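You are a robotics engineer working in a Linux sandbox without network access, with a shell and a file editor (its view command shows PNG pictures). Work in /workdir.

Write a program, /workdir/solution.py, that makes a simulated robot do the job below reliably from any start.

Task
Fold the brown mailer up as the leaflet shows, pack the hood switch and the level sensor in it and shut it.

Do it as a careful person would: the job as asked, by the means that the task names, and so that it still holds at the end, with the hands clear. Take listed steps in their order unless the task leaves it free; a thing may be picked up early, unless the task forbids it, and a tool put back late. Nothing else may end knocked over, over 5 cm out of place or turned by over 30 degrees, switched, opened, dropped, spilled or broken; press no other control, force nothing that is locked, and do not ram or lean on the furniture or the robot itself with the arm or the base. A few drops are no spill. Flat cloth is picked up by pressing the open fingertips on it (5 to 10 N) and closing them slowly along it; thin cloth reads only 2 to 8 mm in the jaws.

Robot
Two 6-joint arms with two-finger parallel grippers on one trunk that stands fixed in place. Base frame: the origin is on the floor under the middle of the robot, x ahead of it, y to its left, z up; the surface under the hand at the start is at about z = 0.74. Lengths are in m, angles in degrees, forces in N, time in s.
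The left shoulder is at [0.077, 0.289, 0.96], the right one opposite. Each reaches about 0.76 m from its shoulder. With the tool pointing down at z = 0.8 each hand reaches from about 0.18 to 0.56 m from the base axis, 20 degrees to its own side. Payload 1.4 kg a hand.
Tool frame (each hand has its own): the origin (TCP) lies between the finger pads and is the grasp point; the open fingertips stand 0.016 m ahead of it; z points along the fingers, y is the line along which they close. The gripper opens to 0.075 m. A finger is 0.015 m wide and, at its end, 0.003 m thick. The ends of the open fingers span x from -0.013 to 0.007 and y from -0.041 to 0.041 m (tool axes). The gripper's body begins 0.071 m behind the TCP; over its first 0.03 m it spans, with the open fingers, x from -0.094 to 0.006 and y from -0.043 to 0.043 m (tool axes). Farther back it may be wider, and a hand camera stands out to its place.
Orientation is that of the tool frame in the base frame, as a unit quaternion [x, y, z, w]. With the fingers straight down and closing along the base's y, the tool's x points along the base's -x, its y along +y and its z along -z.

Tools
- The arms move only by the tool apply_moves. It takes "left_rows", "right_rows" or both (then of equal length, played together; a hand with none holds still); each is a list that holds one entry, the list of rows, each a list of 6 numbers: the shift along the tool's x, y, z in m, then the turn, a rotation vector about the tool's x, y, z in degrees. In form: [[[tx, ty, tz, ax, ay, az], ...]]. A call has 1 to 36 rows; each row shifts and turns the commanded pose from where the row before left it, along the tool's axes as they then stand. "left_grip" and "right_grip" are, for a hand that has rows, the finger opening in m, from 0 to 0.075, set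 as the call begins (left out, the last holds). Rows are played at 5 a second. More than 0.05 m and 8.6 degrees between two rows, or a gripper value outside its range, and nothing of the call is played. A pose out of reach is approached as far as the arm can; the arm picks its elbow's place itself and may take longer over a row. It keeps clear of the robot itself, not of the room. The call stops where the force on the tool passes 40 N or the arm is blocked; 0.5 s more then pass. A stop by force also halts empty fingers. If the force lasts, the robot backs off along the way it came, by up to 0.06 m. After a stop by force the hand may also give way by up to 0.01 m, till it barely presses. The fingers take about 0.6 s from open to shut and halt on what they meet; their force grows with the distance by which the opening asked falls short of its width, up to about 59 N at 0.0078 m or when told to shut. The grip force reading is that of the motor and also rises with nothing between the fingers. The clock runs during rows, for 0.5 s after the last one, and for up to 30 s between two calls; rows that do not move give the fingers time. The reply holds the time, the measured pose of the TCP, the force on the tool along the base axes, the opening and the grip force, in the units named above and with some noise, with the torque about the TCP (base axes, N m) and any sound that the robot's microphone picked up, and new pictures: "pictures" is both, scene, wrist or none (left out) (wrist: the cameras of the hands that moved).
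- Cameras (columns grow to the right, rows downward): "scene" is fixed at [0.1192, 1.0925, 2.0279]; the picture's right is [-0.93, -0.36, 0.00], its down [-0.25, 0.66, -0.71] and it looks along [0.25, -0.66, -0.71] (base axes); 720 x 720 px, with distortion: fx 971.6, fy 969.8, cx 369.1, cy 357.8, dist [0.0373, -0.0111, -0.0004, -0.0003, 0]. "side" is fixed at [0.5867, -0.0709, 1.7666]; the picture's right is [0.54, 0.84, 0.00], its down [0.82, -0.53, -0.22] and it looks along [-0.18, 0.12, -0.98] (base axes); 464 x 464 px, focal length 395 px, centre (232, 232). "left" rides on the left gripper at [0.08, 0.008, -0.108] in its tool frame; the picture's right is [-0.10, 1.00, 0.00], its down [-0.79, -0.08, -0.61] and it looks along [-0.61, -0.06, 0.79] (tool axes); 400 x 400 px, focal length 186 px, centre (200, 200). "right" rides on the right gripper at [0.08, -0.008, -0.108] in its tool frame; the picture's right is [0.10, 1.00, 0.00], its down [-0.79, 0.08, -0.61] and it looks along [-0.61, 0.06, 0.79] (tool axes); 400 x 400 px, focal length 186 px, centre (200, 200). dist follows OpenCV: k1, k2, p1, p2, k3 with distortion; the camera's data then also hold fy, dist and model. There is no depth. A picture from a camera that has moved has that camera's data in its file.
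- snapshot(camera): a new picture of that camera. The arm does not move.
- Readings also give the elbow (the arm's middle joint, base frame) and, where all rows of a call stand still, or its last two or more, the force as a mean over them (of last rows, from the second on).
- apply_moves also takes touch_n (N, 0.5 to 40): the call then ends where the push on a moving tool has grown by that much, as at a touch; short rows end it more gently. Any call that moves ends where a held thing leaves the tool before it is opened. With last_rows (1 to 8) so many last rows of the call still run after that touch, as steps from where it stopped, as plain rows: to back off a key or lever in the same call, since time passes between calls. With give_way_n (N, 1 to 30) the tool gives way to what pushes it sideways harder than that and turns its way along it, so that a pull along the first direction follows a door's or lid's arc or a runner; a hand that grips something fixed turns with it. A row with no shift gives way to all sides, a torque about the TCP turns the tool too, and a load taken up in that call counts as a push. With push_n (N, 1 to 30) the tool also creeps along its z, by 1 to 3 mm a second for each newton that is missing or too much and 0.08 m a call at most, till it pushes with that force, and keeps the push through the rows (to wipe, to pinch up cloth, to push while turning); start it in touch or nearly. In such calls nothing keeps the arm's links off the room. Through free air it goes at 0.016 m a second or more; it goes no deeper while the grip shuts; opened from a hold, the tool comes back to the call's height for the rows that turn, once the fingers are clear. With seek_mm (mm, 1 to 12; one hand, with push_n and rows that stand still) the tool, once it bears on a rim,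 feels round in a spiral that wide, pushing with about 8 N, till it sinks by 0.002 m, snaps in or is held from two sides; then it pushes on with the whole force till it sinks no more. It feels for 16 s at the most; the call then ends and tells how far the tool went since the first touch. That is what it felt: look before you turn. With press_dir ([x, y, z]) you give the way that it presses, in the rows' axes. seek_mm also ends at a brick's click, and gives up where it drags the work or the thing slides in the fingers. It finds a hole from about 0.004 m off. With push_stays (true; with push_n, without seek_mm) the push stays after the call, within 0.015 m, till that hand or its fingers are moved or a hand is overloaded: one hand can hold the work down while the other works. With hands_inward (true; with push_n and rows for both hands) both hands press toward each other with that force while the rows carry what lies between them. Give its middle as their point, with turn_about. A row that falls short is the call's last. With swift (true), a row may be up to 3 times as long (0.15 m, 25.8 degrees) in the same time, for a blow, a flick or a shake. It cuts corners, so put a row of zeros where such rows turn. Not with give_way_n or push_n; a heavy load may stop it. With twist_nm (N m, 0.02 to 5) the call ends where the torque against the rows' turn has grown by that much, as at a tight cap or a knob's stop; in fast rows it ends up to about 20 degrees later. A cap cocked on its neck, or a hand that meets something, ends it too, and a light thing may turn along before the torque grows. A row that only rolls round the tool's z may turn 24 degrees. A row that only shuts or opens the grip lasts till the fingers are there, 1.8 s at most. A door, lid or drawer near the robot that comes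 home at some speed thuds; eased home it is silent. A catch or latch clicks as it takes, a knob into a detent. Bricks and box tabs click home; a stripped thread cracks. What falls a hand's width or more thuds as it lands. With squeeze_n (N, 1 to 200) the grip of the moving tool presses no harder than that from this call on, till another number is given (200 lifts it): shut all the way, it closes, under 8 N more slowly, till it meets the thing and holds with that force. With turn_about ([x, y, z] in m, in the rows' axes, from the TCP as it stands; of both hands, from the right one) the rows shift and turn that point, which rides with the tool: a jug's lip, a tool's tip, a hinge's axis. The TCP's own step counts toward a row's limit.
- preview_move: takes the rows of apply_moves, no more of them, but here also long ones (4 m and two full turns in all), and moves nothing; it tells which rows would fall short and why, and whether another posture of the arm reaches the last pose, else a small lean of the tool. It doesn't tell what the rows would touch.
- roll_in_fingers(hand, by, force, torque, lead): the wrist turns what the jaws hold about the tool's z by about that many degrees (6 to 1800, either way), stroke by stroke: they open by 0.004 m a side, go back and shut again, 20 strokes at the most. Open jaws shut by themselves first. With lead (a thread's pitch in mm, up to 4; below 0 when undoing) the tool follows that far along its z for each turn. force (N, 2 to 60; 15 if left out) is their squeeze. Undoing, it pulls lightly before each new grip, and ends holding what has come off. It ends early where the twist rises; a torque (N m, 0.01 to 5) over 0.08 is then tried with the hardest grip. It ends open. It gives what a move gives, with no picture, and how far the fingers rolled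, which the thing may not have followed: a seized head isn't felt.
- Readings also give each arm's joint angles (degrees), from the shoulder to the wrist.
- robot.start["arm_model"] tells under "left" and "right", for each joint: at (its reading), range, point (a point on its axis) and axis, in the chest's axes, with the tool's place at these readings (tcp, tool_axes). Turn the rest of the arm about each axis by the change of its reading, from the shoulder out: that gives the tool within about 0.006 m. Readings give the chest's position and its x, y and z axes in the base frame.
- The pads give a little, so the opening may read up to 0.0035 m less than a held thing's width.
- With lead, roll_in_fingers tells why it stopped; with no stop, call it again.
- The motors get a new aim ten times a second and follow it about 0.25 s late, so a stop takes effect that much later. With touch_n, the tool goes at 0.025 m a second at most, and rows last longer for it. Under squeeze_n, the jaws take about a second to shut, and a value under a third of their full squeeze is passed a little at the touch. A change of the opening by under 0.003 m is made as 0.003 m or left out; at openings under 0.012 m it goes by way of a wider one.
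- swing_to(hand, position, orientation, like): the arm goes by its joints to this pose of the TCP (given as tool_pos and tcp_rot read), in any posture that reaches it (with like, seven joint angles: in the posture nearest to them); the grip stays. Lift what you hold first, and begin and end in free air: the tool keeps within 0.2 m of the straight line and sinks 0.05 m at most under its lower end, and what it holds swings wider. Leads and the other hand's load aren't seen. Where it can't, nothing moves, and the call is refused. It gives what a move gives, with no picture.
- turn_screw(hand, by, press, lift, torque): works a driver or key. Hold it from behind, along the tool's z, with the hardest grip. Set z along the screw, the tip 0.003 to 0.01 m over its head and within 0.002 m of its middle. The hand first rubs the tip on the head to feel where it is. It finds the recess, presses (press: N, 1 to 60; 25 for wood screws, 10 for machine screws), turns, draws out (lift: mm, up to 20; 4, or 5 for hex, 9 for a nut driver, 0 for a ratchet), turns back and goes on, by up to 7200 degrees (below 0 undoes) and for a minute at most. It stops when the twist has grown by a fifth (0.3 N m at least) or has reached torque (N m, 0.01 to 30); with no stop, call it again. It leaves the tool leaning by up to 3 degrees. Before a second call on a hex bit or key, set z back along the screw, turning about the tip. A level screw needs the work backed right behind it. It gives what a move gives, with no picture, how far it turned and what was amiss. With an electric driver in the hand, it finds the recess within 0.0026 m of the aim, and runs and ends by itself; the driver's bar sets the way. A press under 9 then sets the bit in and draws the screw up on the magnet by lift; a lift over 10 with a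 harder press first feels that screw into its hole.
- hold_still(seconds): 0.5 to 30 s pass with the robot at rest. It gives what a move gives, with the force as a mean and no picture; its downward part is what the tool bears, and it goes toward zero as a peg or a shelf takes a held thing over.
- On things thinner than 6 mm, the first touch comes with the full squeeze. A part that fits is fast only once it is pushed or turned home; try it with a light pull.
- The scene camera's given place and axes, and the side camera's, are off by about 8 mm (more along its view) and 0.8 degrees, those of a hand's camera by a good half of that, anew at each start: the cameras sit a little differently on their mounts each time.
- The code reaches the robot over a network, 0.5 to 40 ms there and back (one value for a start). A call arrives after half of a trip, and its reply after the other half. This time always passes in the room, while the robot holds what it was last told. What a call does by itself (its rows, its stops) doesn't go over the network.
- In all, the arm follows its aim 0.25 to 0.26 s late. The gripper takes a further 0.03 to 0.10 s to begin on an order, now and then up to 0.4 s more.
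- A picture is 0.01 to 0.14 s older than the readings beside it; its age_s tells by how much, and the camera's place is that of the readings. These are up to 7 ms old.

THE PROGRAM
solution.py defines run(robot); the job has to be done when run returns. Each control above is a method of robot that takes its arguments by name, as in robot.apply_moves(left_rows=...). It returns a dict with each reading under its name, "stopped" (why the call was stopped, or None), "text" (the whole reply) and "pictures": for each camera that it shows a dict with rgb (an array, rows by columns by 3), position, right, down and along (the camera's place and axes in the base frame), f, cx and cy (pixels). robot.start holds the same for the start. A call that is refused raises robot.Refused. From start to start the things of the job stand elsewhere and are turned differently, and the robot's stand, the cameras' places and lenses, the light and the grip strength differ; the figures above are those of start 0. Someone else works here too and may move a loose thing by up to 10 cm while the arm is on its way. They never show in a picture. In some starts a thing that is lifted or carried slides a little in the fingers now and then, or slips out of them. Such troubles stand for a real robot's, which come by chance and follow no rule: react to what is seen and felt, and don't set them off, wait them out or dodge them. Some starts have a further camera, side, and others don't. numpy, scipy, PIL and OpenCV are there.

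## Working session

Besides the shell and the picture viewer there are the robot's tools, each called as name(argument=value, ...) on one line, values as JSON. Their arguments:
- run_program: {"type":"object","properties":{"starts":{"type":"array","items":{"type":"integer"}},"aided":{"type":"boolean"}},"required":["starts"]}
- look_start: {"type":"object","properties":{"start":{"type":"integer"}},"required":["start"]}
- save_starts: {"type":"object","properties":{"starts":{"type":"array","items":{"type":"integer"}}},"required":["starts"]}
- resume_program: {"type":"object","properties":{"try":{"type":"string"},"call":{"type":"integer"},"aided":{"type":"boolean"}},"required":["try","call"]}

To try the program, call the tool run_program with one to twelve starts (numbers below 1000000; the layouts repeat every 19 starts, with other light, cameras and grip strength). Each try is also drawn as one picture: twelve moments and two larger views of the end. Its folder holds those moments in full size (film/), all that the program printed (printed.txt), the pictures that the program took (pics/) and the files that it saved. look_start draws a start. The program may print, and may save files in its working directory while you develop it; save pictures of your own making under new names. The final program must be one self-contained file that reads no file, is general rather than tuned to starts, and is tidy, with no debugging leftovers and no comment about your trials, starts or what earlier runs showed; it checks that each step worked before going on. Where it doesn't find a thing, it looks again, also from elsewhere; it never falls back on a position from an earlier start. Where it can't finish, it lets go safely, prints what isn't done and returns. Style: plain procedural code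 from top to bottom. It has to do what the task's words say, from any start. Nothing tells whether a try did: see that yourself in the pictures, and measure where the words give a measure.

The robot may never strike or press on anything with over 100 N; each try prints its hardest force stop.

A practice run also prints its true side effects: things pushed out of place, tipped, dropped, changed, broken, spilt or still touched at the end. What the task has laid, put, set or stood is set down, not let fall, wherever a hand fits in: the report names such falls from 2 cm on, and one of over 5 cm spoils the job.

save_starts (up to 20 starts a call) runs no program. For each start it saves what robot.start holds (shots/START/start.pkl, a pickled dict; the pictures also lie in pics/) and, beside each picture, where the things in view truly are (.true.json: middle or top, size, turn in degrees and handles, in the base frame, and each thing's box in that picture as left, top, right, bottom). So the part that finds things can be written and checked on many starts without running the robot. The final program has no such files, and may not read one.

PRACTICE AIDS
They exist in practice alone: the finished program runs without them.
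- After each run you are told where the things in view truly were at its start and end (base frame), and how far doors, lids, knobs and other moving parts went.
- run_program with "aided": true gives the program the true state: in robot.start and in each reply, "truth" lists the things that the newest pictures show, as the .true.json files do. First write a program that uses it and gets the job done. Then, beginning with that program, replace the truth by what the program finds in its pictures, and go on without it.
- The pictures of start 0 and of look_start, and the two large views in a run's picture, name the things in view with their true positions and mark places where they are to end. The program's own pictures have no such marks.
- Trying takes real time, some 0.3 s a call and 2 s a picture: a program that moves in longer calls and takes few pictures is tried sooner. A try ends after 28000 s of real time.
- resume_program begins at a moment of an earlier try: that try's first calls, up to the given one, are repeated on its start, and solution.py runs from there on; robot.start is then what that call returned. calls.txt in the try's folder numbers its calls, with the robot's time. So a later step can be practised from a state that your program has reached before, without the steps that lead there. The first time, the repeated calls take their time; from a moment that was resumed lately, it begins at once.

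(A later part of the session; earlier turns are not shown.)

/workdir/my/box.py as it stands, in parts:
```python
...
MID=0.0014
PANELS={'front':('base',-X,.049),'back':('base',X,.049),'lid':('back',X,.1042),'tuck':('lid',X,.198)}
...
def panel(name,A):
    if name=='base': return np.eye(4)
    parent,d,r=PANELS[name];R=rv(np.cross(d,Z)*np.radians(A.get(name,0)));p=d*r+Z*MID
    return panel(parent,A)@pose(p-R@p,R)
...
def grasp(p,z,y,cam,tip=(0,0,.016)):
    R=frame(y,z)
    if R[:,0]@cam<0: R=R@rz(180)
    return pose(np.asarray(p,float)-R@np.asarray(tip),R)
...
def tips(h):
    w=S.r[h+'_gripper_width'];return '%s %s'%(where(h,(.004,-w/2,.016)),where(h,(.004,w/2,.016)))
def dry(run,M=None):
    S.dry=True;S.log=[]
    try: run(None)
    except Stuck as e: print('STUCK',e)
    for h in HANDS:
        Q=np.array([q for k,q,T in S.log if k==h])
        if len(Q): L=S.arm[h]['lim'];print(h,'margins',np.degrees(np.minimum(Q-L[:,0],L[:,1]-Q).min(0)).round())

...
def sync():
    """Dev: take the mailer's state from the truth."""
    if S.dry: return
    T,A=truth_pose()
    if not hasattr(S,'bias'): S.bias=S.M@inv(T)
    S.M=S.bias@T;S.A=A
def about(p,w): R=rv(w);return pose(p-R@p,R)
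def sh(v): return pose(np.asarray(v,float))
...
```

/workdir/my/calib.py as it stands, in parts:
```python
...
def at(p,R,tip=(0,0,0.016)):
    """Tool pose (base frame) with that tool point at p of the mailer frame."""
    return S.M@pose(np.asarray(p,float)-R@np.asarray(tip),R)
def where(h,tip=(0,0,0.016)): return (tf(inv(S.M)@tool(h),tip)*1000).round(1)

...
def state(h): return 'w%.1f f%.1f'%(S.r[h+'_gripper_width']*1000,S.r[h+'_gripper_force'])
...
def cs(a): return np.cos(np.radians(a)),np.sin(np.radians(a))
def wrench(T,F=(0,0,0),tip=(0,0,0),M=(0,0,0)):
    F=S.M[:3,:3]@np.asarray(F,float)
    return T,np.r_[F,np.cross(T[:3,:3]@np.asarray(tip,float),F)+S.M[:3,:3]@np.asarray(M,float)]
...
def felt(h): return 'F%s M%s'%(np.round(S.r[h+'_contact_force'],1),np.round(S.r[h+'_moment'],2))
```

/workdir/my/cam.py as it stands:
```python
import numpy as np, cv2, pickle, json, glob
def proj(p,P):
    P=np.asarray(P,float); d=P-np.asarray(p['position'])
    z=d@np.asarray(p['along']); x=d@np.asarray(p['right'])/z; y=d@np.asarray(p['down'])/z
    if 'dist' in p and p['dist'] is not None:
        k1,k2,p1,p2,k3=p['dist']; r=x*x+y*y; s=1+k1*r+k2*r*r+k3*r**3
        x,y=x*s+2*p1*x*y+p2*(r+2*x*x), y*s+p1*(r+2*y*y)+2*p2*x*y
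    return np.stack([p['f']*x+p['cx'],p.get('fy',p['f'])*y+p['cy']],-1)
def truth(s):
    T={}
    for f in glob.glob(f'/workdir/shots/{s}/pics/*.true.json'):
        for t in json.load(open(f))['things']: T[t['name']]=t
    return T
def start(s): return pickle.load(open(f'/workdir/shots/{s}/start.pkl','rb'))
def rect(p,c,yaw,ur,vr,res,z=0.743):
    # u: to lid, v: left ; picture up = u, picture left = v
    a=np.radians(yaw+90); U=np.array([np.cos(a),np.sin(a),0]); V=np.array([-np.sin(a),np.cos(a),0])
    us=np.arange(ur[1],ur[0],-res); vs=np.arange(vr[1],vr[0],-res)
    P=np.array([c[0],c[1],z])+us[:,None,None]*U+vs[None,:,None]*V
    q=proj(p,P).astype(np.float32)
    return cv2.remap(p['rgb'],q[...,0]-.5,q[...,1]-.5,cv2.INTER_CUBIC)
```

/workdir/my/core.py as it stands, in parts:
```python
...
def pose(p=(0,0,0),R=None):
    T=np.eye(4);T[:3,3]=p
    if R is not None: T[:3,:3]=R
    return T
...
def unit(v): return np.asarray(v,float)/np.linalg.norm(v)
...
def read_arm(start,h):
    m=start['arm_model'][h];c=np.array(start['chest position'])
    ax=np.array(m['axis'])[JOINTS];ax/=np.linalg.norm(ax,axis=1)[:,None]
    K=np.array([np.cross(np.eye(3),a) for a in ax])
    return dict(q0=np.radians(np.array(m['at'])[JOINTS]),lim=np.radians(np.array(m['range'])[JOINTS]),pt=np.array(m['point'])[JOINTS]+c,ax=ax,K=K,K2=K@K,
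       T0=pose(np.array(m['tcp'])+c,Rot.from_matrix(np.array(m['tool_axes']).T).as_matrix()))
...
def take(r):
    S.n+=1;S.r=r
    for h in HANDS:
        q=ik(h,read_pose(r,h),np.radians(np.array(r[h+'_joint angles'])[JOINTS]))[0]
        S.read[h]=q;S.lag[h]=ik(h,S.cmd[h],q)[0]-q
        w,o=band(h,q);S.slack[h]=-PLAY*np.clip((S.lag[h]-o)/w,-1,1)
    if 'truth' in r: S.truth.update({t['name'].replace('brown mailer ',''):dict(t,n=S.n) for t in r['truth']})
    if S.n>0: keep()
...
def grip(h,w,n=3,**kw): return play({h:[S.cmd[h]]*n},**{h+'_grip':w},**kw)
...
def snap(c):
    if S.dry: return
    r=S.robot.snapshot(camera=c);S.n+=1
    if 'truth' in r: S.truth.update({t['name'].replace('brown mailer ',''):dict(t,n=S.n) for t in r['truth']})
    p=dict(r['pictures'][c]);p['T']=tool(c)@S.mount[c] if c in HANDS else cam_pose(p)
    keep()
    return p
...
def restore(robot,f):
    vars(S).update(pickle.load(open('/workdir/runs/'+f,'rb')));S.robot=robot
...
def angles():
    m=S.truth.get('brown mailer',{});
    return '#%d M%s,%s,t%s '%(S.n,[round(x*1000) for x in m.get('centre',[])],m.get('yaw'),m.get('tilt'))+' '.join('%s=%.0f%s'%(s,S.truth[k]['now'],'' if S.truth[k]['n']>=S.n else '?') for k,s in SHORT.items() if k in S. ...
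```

resume_program(try="runs/006_start13", call=24, aided=true)

```text
start 13: the program ran to its end; ended at 78 s after 24 calls; force stops 0; side effects: none; picture: runs/015_start13/film.png
truly, at the start (base frame, m): brown mailer middle [0.34, -0.037, 0.741], turned -93.0 degrees; hood switch middle [0.396, 0.359, 0.748], turned -58.0 degrees; brown mailer inside top [0.344, -0.037, 0.743], turned -93.0 degrees; level sensor middle [0.442, -0.24, 0.748], turned -94.0 degrees; brown mailer right wall top middle [0.332, -0.184, 0.741], turned to -0.0 degrees (shut 90.0, open 0.0); brown mailer right outer wall middle [0.334, -0.153, 0.741], turned to -0.0 degrees (shut 90.0, open 0.0); brown mailer right inner wall middle [0.331, -0.214, 0.741], turned to -0.0 degrees (shut 90.0, open 0.0); brown mailer right back ear middle [0.409, -0.147, 0.741], turned to 0.0 degrees (shut 90.0, open 0.0); brown mailer right front ear middle [0.259, -0.139, 0.741], turned to -0.0 degrees (shut 90.0, open 0.0); brown mailer right lid wing middle [0.486, -0.142, 0.741], turned to 0.0 degrees (shut 90.0, open 0.0); brown mailer back wall middle [0.417, -0.041, 0.741], turned to -0.0 degrees (shut 90.0, open 0.0); brown mailer left front ear middle [0.271, 0.073, 0.741], turned to -0.0 degrees (shut 90.0, open 0.0); brown mailer front wall middle [0.264, -0.033, 0.741], turned to 0.0 degrees (shut 90.0, open 0.0); brown mailer left outer wall middle [0.346, 0.079, 0.741], turned to -0.0 degrees (shut 90.0, open 0.0); brown mailer left wall top middle [0.348, 0.11, 0.741], turned to -0.0 degrees (shut 90.0, open 0.0); brown mailer left inner wall middle [0.349, 0.139, 0.741], turned to -0.0 degrees (shut 90.0, open 0.0)
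truly, at the end (base frame, m): brown mailer middle [0.36, -0.039, 0.743], turned -93.0 degrees; hood switch middle [0.396, 0.359, 0.748], turned -58.0 degrees; brown mailer inside top [0.364, -0.04, 0.744], turned -93.0 degrees; level sensor middle [0.442, -0.24, 0.748], turned -94.0 degrees; brown mailer left back ear middle [0.44, 0.063, 0.742], turned to -0.1 degrees (shut 90.0, open 0.0); brown mailer left outer wall middle [0.366, 0.077, 0.743], turned to -0.0 degrees (shut 90.0, open 0.0); brown mailer left wall top middle [0.367, 0.107, 0.743], turned to 0.1 degrees (shut 90.0, open 0.0); brown mailer left inner wall middle [0.368, 0.137, 0.743], turned to 0.0 degrees (shut 90.0, open 0.0); brown mailer left lid wing middle [0.516, 0.05, 0.742], turned to 0.0 degrees (shut 90.0, open 0.0); brown mailer back wall middle [0.437, -0.043, 0.742], turned to 2.2 degrees (shut 90.0, open 0.0); brown mailer left front ear middle [0.29, 0.07, 0.745], turned to 0.1 degrees (shut 90.0, open 0.0); brown mailer lid middle [0.512, -0.046, 0.742], turned to -1.1 degrees (shut 90.0, open 0.0); brown mailer front wall middle [0.284, -0.036, 0.745], turned to -0.0 degrees (shut 90.0, open 0.0); brown mailer tuck flap middle [0.583, -0.05, 0.742], turned to 0.1 degrees (shut 90.0, open 0.0); brown mailer right back ear middle [0.43, -0.149, 0.742], turned to 0.9 degrees (shut 90.0, open 0.0); brown mailer right lid wing middle [0.507, -0.143, 0.742], turned to 0.2 degrees (shut 90.0, open 0.0)
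truly, parts that move: brown mailer right wall top turns from 90 (shut) to 0 (open) degrees: -0 at the start, -0 to -0 on the way, -0 at the end; brown mailer right outer wall turns from 90 (shut) to 0 (open) degrees: -0 at the start, -0 to 0.2 on the way, 0.2 at the end; brown mailer right inner wall turns from 90 (shut) to 0 (open) degrees: -0 at the start, -0 to -0 on the way, -0 at the end; brown mailer right back ear turns from 90 (shut) to 0 (open) degrees: 0 at the start, 0 to 0.9 on the way, 0.9 at the end; brown mailer right front ear turns from 90 (shut) to 0 (open) degrees: -0 at the start, -0 to -0 on the way, -0 at the end; brown mailer right lid wing turns from 90 (shut) to 0 (open) degrees: 0 at the start, 0 to 0.2 on the way, 0.2 at the end; brown mailer back wall turns from 90 (shut) to 0 (open) degrees: -0 at the start, -0 to 14.3 on the way, 2.2 at the end; brown mailer left front ear turns from 90 (shut) to 0 (open) degrees: -0 at the start, -0 to 0.1 on the way, 0.1 at the end
pressed [33.9 94.5 -0. ] [105.5  94.4  -2.9]
w66.2 f11.9 [36.6 94.1  0.1] [102.7  95.   -2.6]
[38.3 93.1  1.8] [86.6 93.1 11.3] w49.3 f0.2 0 
[38.5 94.1  1.9] [68.3 93.3 13.7] w32.0 f0.1 0 
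[34.8 95.2 -0. ] [58.8 94.3 15.1] w28.4 f0.0 0 
[33.  95.9 -1.6] [53.2 94.6 17.9] w28.1 f0.0 0 
#35 M[351, -37, 742],-93.0,t0 
pressed [ 34.2 100.4  -0.4] [106.2 100.6  -3.2]
w64.8 f14.1 [35.9 99.9  0. ] [100.6 100.6  -2.8]
[36.6 99.5  1.9] [98.3 99.8 14.7] w63.0 f9.7 0 B=14 lbe=12
[36.7 99.7  1.7] [78.8 98.7 19.5] w45.7 f0.1 0 B=2 lid=-1
[ 34.  101.8  -0.4] [ 60.3 100.7  16. ] w31.0 f0.1 0 B=3 lid=-1
[ 32.4 102.8  -1.8] [ 54.1 101.3  19.2] w30.2 f0.0 0 B=3 lid=-1
#47 M[360, -39, 743],-93.0,t1 B=2 rbe=1 lid=-1
```

```bash
cd /workdir && cat > solution.py <<'E'
import sys; sys.path.insert(0,'/workdir/my')
from box import *
def test(t,roll,press,squeeze,hold=0,c=.010):
    h='left';name='front';parent,d,r=PANELS[name];k=np.cross(d,Z);edge=.1042;sync()
    w=min(.075,c+(edge-r)+.005);p=d*(r-c)+Y*.04+Z*.002
    G=grasp(p+d*w/2,-Z-Y*np.tan(np.radians(t)),d,Y,(.004,0,.016));tip=tf(inv(G),p)
    T=lambda a,dz=0: S.M@sh(Z*dz)@about(p,k*np.radians(a))@G
    go(**{h:T(roll,.02),h+'_grip':w},step=.035,turn=8,squeeze_n=200)
    go(**{h:T(roll,.003)},step=.01)
    go(**{h:[wrench(T(roll,-.001),-2*Z,tip),wrench(T(roll,-.001),-press*Z,tip)]},step=.002)
    grip(h,0.03,n=7,squeeze_n=squeeze);print((t,roll,press,squeeze),state(h),tips(h));s=''
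    for a in(2,5,8,11,14,17):
        go(**{h:wrench(T(a),-press*Z,tip,k*.2*a/25)},turn=4,rest=0)
        F=S.truth['front wall']['now'];s+=' | %.1f z%.1f %s'%(F,where(h,(.004,-S.r['left_gripper_width']/2,.016))[2],state(h))
        if F<1 and not S.dry: break
        if hold and a==8:
            for i in range(3): take(S.robot.hold_still(seconds=2));s+=' h%.1f'%S.truth['front wall']['now']
    print(s)
    grip(h,w,n=4,squeeze_n=200);go(**{h:T(10,.02)})
def run(robot):
    restore(robot,'006_start13/state_24.pkl');S.A={};sync()
    go(left=at([0,.04,.03],rz(-90)@DOWN),left_grip=.07)
    test(0,-2,10,4);test(20,-2,10,4);test(0,-2,10,6,1);test(20,-2,10,6);test(0,-5,10,4);test(0,0,10,4);test(10,-2,10,4)
E
```

```text
(no output)
```

resume_program(try="runs/006_start13", call=24, aided=true)

```text
start 13: the program ran to its end; ended at 178 s after 88 calls; force stops 0; side effects: none; picture: runs/016_start13/film.png
truly, at the start (base frame, m): brown mailer middle [0.34, -0.037, 0.741], turned -93.0 degrees; hood switch middle [0.396, 0.359, 0.748], turned -58.0 degrees; brown mailer inside top [0.344, -0.037, 0.743], turned -93.0 degrees; level sensor middle [0.442, -0.24, 0.748], turned -94.0 degrees; brown mailer right wall top middle [0.332, -0.184, 0.741], turned to -0.0 degrees (shut 90.0, open 0.0); brown mailer right outer wall middle [0.334, -0.153, 0.741], turned to -0.0 degrees (shut 90.0, open 0.0); brown mailer right inner wall middle [0.331, -0.214, 0.741], turned to -0.0 degrees (shut 90.0, open 0.0); brown mailer right back ear middle [0.409, -0.147, 0.741], turned to 0.0 degrees (shut 90.0, open 0.0); brown mailer right front ear middle [0.259, -0.139, 0.741], turned to -0.0 degrees (shut 90.0, open 0.0); brown mailer right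 lid wing middle [0.486, -0.142, 0.741], turned to 0.0 degrees (shut 90.0, open 0.0); brown mailer back wall middle [0.417, -0.041, 0.741], turned to -0.0 degrees (shut 90.0, open 0.0); brown mailer left front ear middle [0.271, 0.073, 0.741], turned to -0.0 degrees (shut 90.0, open 0.0); brown mailer front wall middle [0.264, -0.033, 0.741], turned to 0.0 degrees (shut 90.0, open 0.0); brown mailer left outer wall middle [0.346, 0.079, 0.741], turned to -0.0 degrees (shut 90.0, open 0.0); brown mailer left wall top middle [0.348, 0.11, 0.741], turned to -0.0 degrees (shut 90.0, open 0.0); brown mailer left inner wall middle [0.349, 0.139, 0.741], turned to -0.0 degrees (shut 90.0, open 0.0)
truly, at the end (base frame, m): brown mailer middle [0.325, -0.038, 0.742], turned -92.0 degrees; hood switch middle [0.396, 0.359, 0.748], turned -58.0 degrees; brown mailer inside top [0.329, -0.038, 0.743], turned -92.0 degrees; level sensor middle [0.442, -0.24, 0.748], turned -94.0 degrees; brown mailer front wall middle [0.249, -0.035, 0.744], turned to 5.7 degrees (shut 90.0, open 0.0); brown mailer left front ear middle [0.253, 0.071, 0.744], turned to 0.0 degrees (shut 90.0, open 0.0); brown mailer left outer wall middle [0.328, 0.078, 0.742], turned to 0.3 degrees (shut 90.0, open 0.0); brown mailer left wall top middle [0.329, 0.109, 0.742], turned to -0.0 degrees (shut 90.0, open 0.0); brown mailer right front ear middle [0.246, -0.141, 0.744], turned to 0.0 degrees (shut 90.0, open 0.0); brown mailer back wall middle [0.401, -0.04, 0.742], turned to 0.0 degrees (shut 90.0, open 0.0); brown mailer left inner wall middle [0.33, 0.139, 0.742], turned to -0.0 degrees (shut 90.0, open 0.0); brown mailer left back ear middle [0.403, 0.066, 0.742], turned to 0.0 degrees (shut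 90.0, open 0.0); brown mailer right outer wall middle [0.321, -0.154, 0.742], turned to 0.3 degrees (shut 90.0, open 0.0); brown mailer right wall top middle [0.32, -0.184, 0.742], turned to -0.0 degrees (shut 90.0, open 0.0); brown mailer right back ear middle [0.396, -0.146, 0.742], turned to 0.0 degrees (shut 90.0, open 0.0); brown mailer lid middle [0.476, -0.042, 0.742], turned to -0.0 degrees (shut 90.0, open 0.0)
truly, parts that move: brown mailer right wall top turns from 90 (shut) to 0 (open) degrees: -0 at the start, -0 to -0 on the way, -0 at the end; brown mailer right outer wall turns from 90 (shut) to 0 (open) degrees: -0 at the start, -0 to 0.4 on the way, 0.3 at the end; brown mailer right inner wall turns from 90 (shut) to 0 (open) degrees: -0 at the start, -0 to -0 on the way, -0 at the end; brown mailer right back ear turns from 90 (shut) to 0 (open) degrees: 0 at the start, 0 to 0 on the way, 0 at the end; brown mailer right front ear turns from 90 (shut) to 0 (open) degrees: -0 at the start, -0 to -0 on the way, 0 at the end; brown mailer right lid wing turns from 90 (shut) to 0 (open) degrees: 0 at the start, 0 to 0 on the way, 0 at the end; brown mailer back wall turns from 90 (shut) to 0 (open) degrees: -0 at the start, -0.7 to -0 on the way, 0 at the end; brown mailer left front ear turns from 90 (shut) to 0 (open) degrees: -0 at the start, -0 to -0 on the way, 0 at the end
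(0, -2, 10, 4) w51.8 f7.1 [-105.1   42.     0.8] [-53.3  42.8   1.9]
 | 5.0 z5.1 w51.8 f6.5 | 8.1 z8.2 w51.8 f6.6 | 10.6 z10.5 w51.8 f6.0 | 14.0 z13.8 w51.8 f6.2 | 16.7 z16.4 w51.8 f6.4 | 19.8 z19.3 w51.8 f6.3
(20, -2, 10, 4) w67.3 f3.1 [-109.2   41.6    0.7] [-42.   41.7   2.6]
 | 3.2 z5.1 w61.2 f4.8 | 6.2 z7.8 w61.2 f4.1 | 5.2 z11.3 w60.1 f0.0 | 5.2 z11.3 w44.6 f0.1 | 5.2 z11.0 w32.8 f0.0 | 5.2 z11.7 w29.5 f0.1
(0, -2, 10, 6) w63.4 f8.7 [-106.1   39.4    0.1] [-42.8  39.8   2.3]
 | 8.9 z4.6 w63.4 f9.4 | 11.2 z8.0 w63.4 f8.0 | 12.4 z11.4 w63.4 f7.5 h12.5 h12.5 h12.5 | 15.8 z14.9 w63.0 f6.1 | 19.3 z18.0 w62.6 f5.2 | 4.0 z21.2 w59.0 f0.0
(20, -2, 10, 6) w68.0 f3.7 [-108.7   40.7    0.5] [-40.8  40.8   2.5]
 | 4.0 z4.9 w62.6 f8.4 | 7.4 z8.1 w62.3 f7.5 | 11.0 z11.5 w62.3 f6.6 | 14.3 z14.7 w61.9 f6.1 | 17.6 z17.5 w61.9 f5.3 | 13.8 z21.4 w61.6 f0.1
(0, -5, 10, 4) w51.1 f2.7 [-107.1   41.5   -0.2] [-56.   41.7   2.2]
 | 10.0 z6.7 w47.5 f13.8 | 13.2 z9.9 w45.4 f15.1 | 16.2 z12.7 w44.3 f15.5 | 1.4 z12.0 w34.9 f0.0 | 1.5 z11.3 w29.2 f0.0 | 1.5 z13.3 w29.2 f0.1
(0, 0, 10, 4) w51.8 f5.6 [-102.5   39.5    3. ] [-50.8  39.6   2.2]
 | 5.8 z4.6 w51.8 f6.2 | 8.7 z7.7 w51.8 f6.8 | 11.5 z10.4 w51.8 f6.6 | 14.6 z13.2 w51.8 f6.6 | 17.8 z16.2 w51.8 f5.9 | 20.5 z19.0 w51.8 f6.3
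(10, -2, 10, 4) w67.0 f2.1 [-110.4   42.4   -0.1] [-43.4  42.2   1.8]
 | 4.5 z4.8 w61.6 f5.3 | 7.4 z7.5 w61.2 f3.9 | 10.8 z11.0 w61.2 f3.7 | 14.0 z13.8 w60.8 f3.2 | 5.7 z14.7 w47.9 f0.1 | 5.7 z13.0 w32.8 f0.0
```

```bash
cd /workdir && cat >> my/box.py <<'E'
def nip(h,name,side,edge,cam,lean,t=0,press=8,squeeze=18,M=.3,steps=4,roll=-1.5):
    parent,d,r=PANELS[name];k=np.cross(d,Z);r+=.0033;c=.004
    w=c+edge-r+.004;p=d*(r-c)+np.asarray(side)+Z*.002
    G=grasp(p+d*w/2,-Z-unit(cam)*np.tan(np.radians(t)),d,cam,(.002,0,.016));tip=tf(inv(G),p)
    T=lambda a,dz=0: S.M@sh(Z*dz)@about(p,k*np.radians(a))@G
    go(**{h:T(roll,.03),h+'_grip':w},step=.035,turn=8,squeeze_n=200)
    go(**{h:T(roll,.003)},step=.01)
    go(**{h:[wrench(T(roll,-.001),-2*Z,tip),wrench(T(roll,-.001),-press*Z,tip)]},step=.002);print('pressed',tips(h))
    grip(h,0.03,n=7,squeeze_n=squeeze);print(state(h),tips(h))
    if not S.dry: w=S.r[h+'_gripper_width']
    p=p+d*(c+edge-r+.004-w)/2*[1,1,0];tip=tf(inv(G),p)
    for b in np.linspace(0,lean,2*steps+1)[1:].reshape(steps,2):
        go(**{h:[wrench(T(a),-press*Z,tip,k*M*min(1,a/25)) for a in b]},turn=8,rest=0);print(tips(h),state(h),felt(h),angles().split(',t')[-1])
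    snap(h)
    grip(h,w+.01,n=4,squeeze_n=200)
    n=Z*cs(lean)[0]-d*cs(lean)[1]
    go(**{h:[T(lean),S.M@sh(n*.015)@inv(S.M)@T(lean),S.M@sh(-d*.03)@inv(S.M)@T(lean/2,.05)]});sync();print(angles())
    snap(h)
E
cat > solution.py <<'E'
import sys; sys.path.insert(0,'/workdir/my')
from box import *
def run(robot):
    restore(robot,'006_start13/state_24.pkl');S.A={};sync()
    h='left'
    nip(h,'back',Y*.099,.1015,Y,64,steps=5)
if __name__=='__main__': dry(run)
E
python3 solution.py | cut -c1-100 | tail -2
```

```text
#24 M[340, -37, 741],-93.0,t0 
left margins [114.  61.  41.  26.  40.  59.]
```

resume_program(try="runs/006_start13", call=24, aided=true)

```text
start 13: the program ran to its end; ended at 55 s after 13 calls; force stops 0; side effects: none; picture: runs/017_start13/film.png
truly, at the start (base frame, m): brown mailer middle [0.34, -0.037, 0.741], turned -93.0 degrees; hood switch middle [0.396, 0.359, 0.748], turned -58.0 degrees; brown mailer inside top [0.344, -0.037, 0.743], turned -93.0 degrees; level sensor middle [0.442, -0.24, 0.748], turned -94.0 degrees; brown mailer right wall top middle [0.332, -0.184, 0.741], turned to -0.0 degrees (shut 90.0, open 0.0); brown mailer right outer wall middle [0.334, -0.153, 0.741], turned to -0.0 degrees (shut 90.0, open 0.0); brown mailer right inner wall middle [0.331, -0.214, 0.741], turned to -0.0 degrees (shut 90.0, open 0.0); brown mailer right back ear middle [0.409, -0.147, 0.741], turned to 0.0 degrees (shut 90.0, open 0.0); brown mailer right front ear middle [0.259, -0.139, 0.741], turned to -0.0 degrees (shut 90.0, open 0.0); brown mailer right lid wing middle [0.486, -0.142, 0.741], turned to 0.0 degrees (shut 90.0, open 0.0); brown mailer back wall middle [0.417, -0.041, 0.741],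 turned to -0.0 degrees (shut 90.0, open 0.0); brown mailer left front ear middle [0.271, 0.073, 0.741], turned to -0.0 degrees (shut 90.0, open 0.0); brown mailer front wall middle [0.264, -0.033, 0.741], turned to 0.0 degrees (shut 90.0, open 0.0); brown mailer left outer wall middle [0.346, 0.079, 0.741], turned to -0.0 degrees (shut 90.0, open 0.0); brown mailer left wall top middle [0.348, 0.11, 0.741], turned to -0.0 degrees (shut 90.0, open 0.0); brown mailer left inner wall middle [0.349, 0.139, 0.741], turned to -0.0 degrees (shut 90.0, open 0.0)
truly, at the end (base frame, m): brown mailer middle [0.337, -0.036, 0.742], turned -93.0 degrees; hood switch middle [0.396, 0.359, 0.748], turned -58.0 degrees; brown mailer inside top [0.341, -0.036, 0.743], turned -93.0 degrees; level sensor middle [0.442, -0.24, 0.748], turned -94.0 degrees; brown mailer left back ear middle [0.418, 0.066, 0.742], turned to -0.0 degrees (shut 90.0, open 0.0); brown mailer left outer wall middle [0.344, 0.08, 0.741], turned to -0.0 degrees (shut 90.0, open 0.0); brown mailer left wall top middle [0.345, 0.111, 0.742], turned to 0.1 degrees (shut 90.0, open 0.0); brown mailer left inner wall middle [0.347, 0.141, 0.742], turned to 0.0 degrees (shut 90.0, open 0.0); brown mailer back wall middle [0.414, -0.04, 0.742], turned to 0.3 degrees (shut 90.0, open 0.0); brown mailer left lid wing middle [0.494, 0.052, 0.742], turned to -0.0 degrees (shut 90.0, open 0.0); brown mailer left front ear middle [0.268, 0.074, 0.742], turned to 0.0 degrees (shut 90.0, open 0.0); brown mailer lid middle [0.488, -0.044, 0.742], turned to -0.4 degrees (shut 90.0, open 0.0); brown mailer front wall middle [0.261, -0.032, 0.742], turned to 0.1 degrees (shut 90.0, open 0.0); brown mailer right back ear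 middle [0.406, -0.146, 0.742], turned to -0.0 degrees (shut 90.0, open 0.0); brown mailer tuck flap middle [0.56, -0.048, 0.742], turned to 0.0 degrees (shut 90.0, open 0.0); brown mailer right outer wall middle [0.331, -0.152, 0.742], turned to 0.0 degrees (shut 90.0, open 0.0)
truly, parts that move: brown mailer right wall top turns from 90 (shut) to 0 (open) degrees: -0 at the start, -0 to -0 on the way, -0 at the end; brown mailer right outer wall turns from 90 (shut) to 0 (open) degrees: -0 at the start, -0 to -0 on the way, 0 at the end; brown mailer right inner wall turns from 90 (shut) to 0 (open) degrees: -0 at the start, -0 to -0 on the way, -0 at the end; brown mailer right back ear turns from 90 (shut) to 0 (open) degrees: 0 at the start, 0 to 0 on the way, -0 at the end; brown mailer right front ear turns from 90 (shut) to 0 (open) degrees: -0 at the start, -0 to -0 on the way, -0 at the end; brown mailer right lid wing turns from 90 (shut) to 0 (open) degrees: 0 at the start, 0 to 0 on the way, -0 at the end; brown mailer back wall turns from 90 (shut) to 0 (open) degrees: -0 at the start, -0 to 0.4 on the way, 0.3 at the end; brown mailer left front ear turns from 90 (shut) to 0 (open) degrees: -0 at the start, -0 to -0 on the way, 0 at the end
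pressed [ 48.2 100.5   1.9] [105.1 100.3   0.3]
w50.8 f14.3 [ 49.7 100.7   1.7] [100.5 100.9  -0. ]
[ 56.1 100.9   3.1] [ 88.4 101.1  10.3] w33.1 f0.0 F[ 5.1 -5.3  2.7] M[ 0.13  0.27 -0.06] 0 lbe=1 lid=-0
[ 57.  100.6   3.2] [ 84.2 100.6  15.7] w29.9 f0.0 F[ 4.1 -3.9  2.2] M[ 0.06  0.26 -0.14] 0 lid=-0
[ 55.3 100.7   3.9] [ 79.1 100.6  21.9] w29.9 f0.0 F[ 5.  -3.5  1.8] M[-0.01  0.16  0.02] 0 
[ 53.4 100.3   3.5] [ 72.4 100.2  26.1] w29.5 f0.1 F[ 1.6 -0.6  8.9] M[-0.03  0.13  0.01] 0 
[ 52.9 101.    3.6] [ 67.3 100.9  29.3] w29.5 f0.1 F[ 1.1 -0.7  7.9] M[-0.03  0.04 -0.05] 0 
#36 M[337, -36, 742],-93.0,t0
```

```bash
cd /workdir && cat >> my/box.py <<'E'
def hand_points(w):
    P=[]
    for s in(-1,1):
        for d in(.012,.03,.05,.07,.087):
            for x in(.006,-.002-.75*d,-.002-.37*d):
                for y in(0,min(.003+.33*d,.024)): P.append([x,s*(w/2+y),.016-d])
    P+=[[x,y,z] for x in(-.094,-.044,.006) for y in(-.043,0,.043) for z in(-.071,-.10)]
    P+=[[x,y,z] for x in(.065,.1) for y in(-.022,.022) for z in(-.128,-.095)]+[[.035,0,-.125]]
    P+=[[-.044+.034*cs(a)[0],.034*cs(a)[1],z] for a in range(0,360,45) for z in(-.14,-.18,-.22)]
    return np.array(P)
def room(h,T,w,q=None):
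    """Joint margin (degrees), clearance over the table and from the shelf (mm)."""
    q,e=ik(h,T,q);L=S.arm[h]['lim'];m=np.degrees(np.minimum(q-L[:,0],L[:,1]-q)).min() if e<5e-4 else -1000*e
    P=tf(T,hand_points(w));shelf=np.maximum(P[:,0]-.165,np.maximum(P[:,2]-.86,.79-P[:,2])).min()
    return np.array([m,(P[:,2].min()-.74)*1000,shelf*1000]),q
def along(h,poses,w):
    q=None;out=[]
    for T in poses: m,q=room(h,T,w,q);out.append(m)
    return np.min(out,0)
E
cat > /tmp/f.py <<'E'
import sys; sys.path.insert(0,'/workdir/my')
from box import *
import cam
st=cam.start(13);S.arm={h:read_arm(st,h) for h in HANDS}
h='left'
for t in(30,40,50):
  G=grasp([.049+.022,.103,MID],-X*cs(t)[1]-Y*cs(t)[0],Z,Y-X)
  for x in(.26,.32,.38):
    s='t%d x%.2f '%(t,x)
    for y,yaw in((0,0),(-.07,0),(0,15),(-.07,15),(0,30),(-.07,30),(0,40)):
        S.M=pose([x,y,.74],rz(yaw))
        m=along(h,[S.M@panel('left back ear',{'back':a,'left back ear':e})@G for a,e in((0,45),(30,45),(60,30),(90,0),(110,0),(125,0))],.005)
        s+='| y%.2f %d: %3.0f %3.0f %3.0f'%(y,yaw,*m)
    print(s)
E
python3 /tmp/f.py
```

```text
t30 x0.26 | y0.00 0: -19 -19  14| y-0.07 0: -16 -19  14| y0.00 15: -196 -19 -20| y-0.07 15: -112 -19 -20| y0.00 30: -188 -19 -34| y-0.07 30: -50 -19 -34| y0.00 40: -93 -19 -34
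t30 x0.32 | y0.00 0:   6 -19  70| y-0.07 0:   8 -19  70| y0.00 15: -80 -19   8| y-0.07 15: -25 -19   8| y0.00 30: -151 -19 -19| y-0.07 30: -35 -19 -19| y0.00 40: -115 -19 -25
t30 x0.38 | y0.00 0: -309 -19 130| y-0.07 0: -353 -19 130| y0.00 15:   7 -19  62| y-0.07 15:  10 -19  62| y0.00 30: -62 -19   8| y-0.07 30:   2 -19   8| y0.00 40: -65 -19  -4
t40 x0.26 | y0.00 0:   3 -12  12| y-0.07 0:   5 -12  12| y0.00 15: -66 -12 -10| y-0.07 15:   7 -12 -10| y0.00 30: -33 -12 -33| y-0.07 30:  10 -12 -33| y0.00 40: -36 -12 -35
t40 x0.32 | y0.00 0: -337 -12  55| y-0.07 0: -358 -12  55| y0.00 15:   4 -12  17| y-0.07 15:  16 -12  17| y0.00 30:   1 -12  -1| y-0.07 30:  17 -12  -1| y0.00 40:   5 -12 -24
t40 x0.38 | y0.00 0: -327 -12 115| y-0.07 0: -356 -12 115| y0.00 15: -361 -12  54| y-0.07 15: -369 -12  54| y0.00 30:  12 -12  22| y-0.07 30:  24 -12  22| y0.00 40:  14 -12  11
t50 x0.26 | y0.00 0: -172 -28  11| y-0.07 0: -347 -28  11| y0.00 15:   1 -28  -6| y-0.07 15:  15 -28  -6| y0.00 30:   4 -28 -29| y-0.07 30:  19 -28 -29| y0.00 40:   5 -28 -33
t50 x0.32 | y0.00 0: -340 -28  51| y-0.07 0: -347 -28  51| y0.00 15: -62 -28  26| y-0.07 15: -65 -28  26| y0.00 30:  10 -28   4| y-0.07 30:  25 -28   4| y0.00 40:  13 -28 -13
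t50 x0.38 | y0.00 0: -142 -28 103| y-0.07 0: -351 -28 103| y0.00 15: -347 -28  51| y-0.07 15: -346 -28  51| y0.00 30:   5 -28  36| y-0.07 30:  16 -28  36| y0.00 40:  21 -28  19
```

```bash
cd /workdir && cat > /tmp/f.py <<'E'
import sys; sys.path.insert(0,'/workdir/my')
from box import *
import cam
st=cam.start(13);S.arm={h:read_arm(st,h) for h in HANDS}
h='left'
for t,e0 in((36,62),(42,70)):
  G=grasp([.049+.027,.106,MID],-X*cs(t)[1]-Y*cs(t)[0],Z,Y-X)
  for x in(.26,.32,.38):
    for y in(0,-.08):
      s='t%d x%.2f y%.2f'%(t,x,y)
      for yaw in(0,10,20,30,40):
        S.M=pose([x,y,.74],rz(yaw))
        m=along(h,[S.M@panel('left back ear',{'back':a,'left back ear':e})@G for a,e in((0,e0),(30,e0-15),(60,25),(90,0),(110,0),(125,0))],.005)
        s+='| %d: %4.0f %3.0f %3.0f'%(yaw,*m)
      print(s)
print('flat ear from 45')
for t in(40,48):
  G=grasp([.049+.027,.106,MID],-X*cs(t)[1]-Y*cs(t)[0],Z,Y-X)
  for x in(.26,.32,.38):
    for y in(0,-.08):
      s='t%d x%.2f y%.2f'%(t,x,y)
      for yaw in(0,10,20,30,40):
        S.M=pose([x,y,.74],rz(yaw))
        m=along(h,[S.M@panel('left back ear',{'back':a,'left back ear':e})@G for a,e in((50,0),(70,0),(90,0),(110,0),(125,0))],.005)
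        s+='| %d: %4.0f %3.0f %3.0f'%(yaw,*m)
      print(s)
E
python3 /tmp/f.py
```

```text
t36 x0.26 y0.00| 0:    2  -2  11| 10:  -90  -2  -7| 20: -125  -2 -22| 30:  -70  -2 -34| 40:  -68  -2 -34
t36 x0.26 y-0.08| 0:    8  -2  11| 10:    0  -2  -7| 20:    2  -2 -22| 30:    9  -2 -34| 40:    7  -2 -34
t36 x0.32 y0.00| 0: -334  -2  58| 10:    5  -2  27| 20:  -52  -2   8| 30:  -63  -2  -6| 40:    1  -2 -27
t36 x0.32 y-0.08| 0: -364  -2  58| 10:    9  -2  27| 20:    9  -2   8| 30:   13  -2  -6| 40:   15  -2 -27
t36 x0.38 y0.00| 0: -322  -2 118| 10: -354  -2  75| 20:    9  -2  34| 30:    3  -2  17| 40:    6  -2   5
t36 x0.38 y-0.08| 0: -361  -2 118| 10: -378  -2  75| 20:   11  -2  34| 30:   18  -2  17| 40:   24  -2   5
t42 x0.26 y0.00| 0:   -9   8   9| 10:  -20   8  -4| 20:  -25   8 -22| 30:  -28   8 -31| 40:  -26   8 -33
t42 x0.26 y-0.08| 0: -364   8   9| 10:   11   8  -4| 20:   12   8 -22| 30:   13   8 -31| 40:   12   8 -33
t42 x0.32 y0.00| 0: -340   8  51| 10:  -49   8  29| 20:    4   8   9| 30:    4   8  -4| 40:    5   8 -19
t42 x0.32 y-0.08| 0: -360   8  51| 10: -365   8  29| 20:   13   8   9| 30:   20   8  -4| 40:   20   8 -19
t42 x0.38 y0.00| 0: -331   8 109| 10: -354   8  69| 20: -364   8  40| 30:   12   8  27| 40:   14   8   9
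t42 x0.38 y-0.08| 0: -360   8 109| 10: -369   8  69| 20: -363   8  40| 30:   15   8  27| 40:   29   8   9
flat ear from 45
t40 x0.26 y0.00| 0:    2   4   9| 10:  -44   4  -6| 20:  -58   4 -22| 30:  -41   4 -32| 40:  -42   4 -33
t40 x0.26 y-0.08| 0:   13   4   9| 10:   10   4  -6| 20:   10   4 -22| 30:   12   4 -32| 40:    9   4 -33
t40 x0.32 y0.00| 0:   15   4  54| 10:    8   4  27| 20:    1   4   9| 30:    2   4  -5| 40:    4   4 -16
t40 x0.32 y-0.08| 0:   23   4  54| 10:   18   4  27| 20:   17   4   9| 30:   18   4  -5| 40:   18   4 -16
t40 x0.38 y0.00| 0:  -24   4 112| 10:   20   4  71| 20:   14   4  36| 30:   12   4  27| 40:   13   4   7
t40 x0.38 y-0.08| 0:    4   4 112| 10:   28   4  71| 20:   25   4  36| 30:   25   4  27| 40:   27   4   7
t48 x0.26 y0.00| 0:    3  20   8| 10:   -6  20   1| 20:   -7  20 -21| 30:    2  20 -30| 40:    3  20 -32
t48 x0.26 y-0.08| 0:   16  20   8| 10:   14  20   1| 20:   16  20 -21| 30:   19  20 -30| 40:   16  20 -32
t48 x0.32 y0.00| 0:   12  20  52| 10:    9  20  27| 20:    7  20  20| 30:    8  20   3| 40:   11  20 -13
t48 x0.32 y-0.08| 0:   19  20  52| 10:   22  20  27| 20:   22  20  20| 30:   25  20   3| 40:   26  20 -13
t48 x0.38 y0.00| 0: -336  20 102| 10:   16  20  65| 20:   18  20  44| 30:   17  20  31| 40:   19  20  20
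t48 x0.38 y-0.08| 0:  -55  20 102| 10:   26  20  65| 20:   30  20  44| 30:   31  20  31| 40:   35  20  20
```

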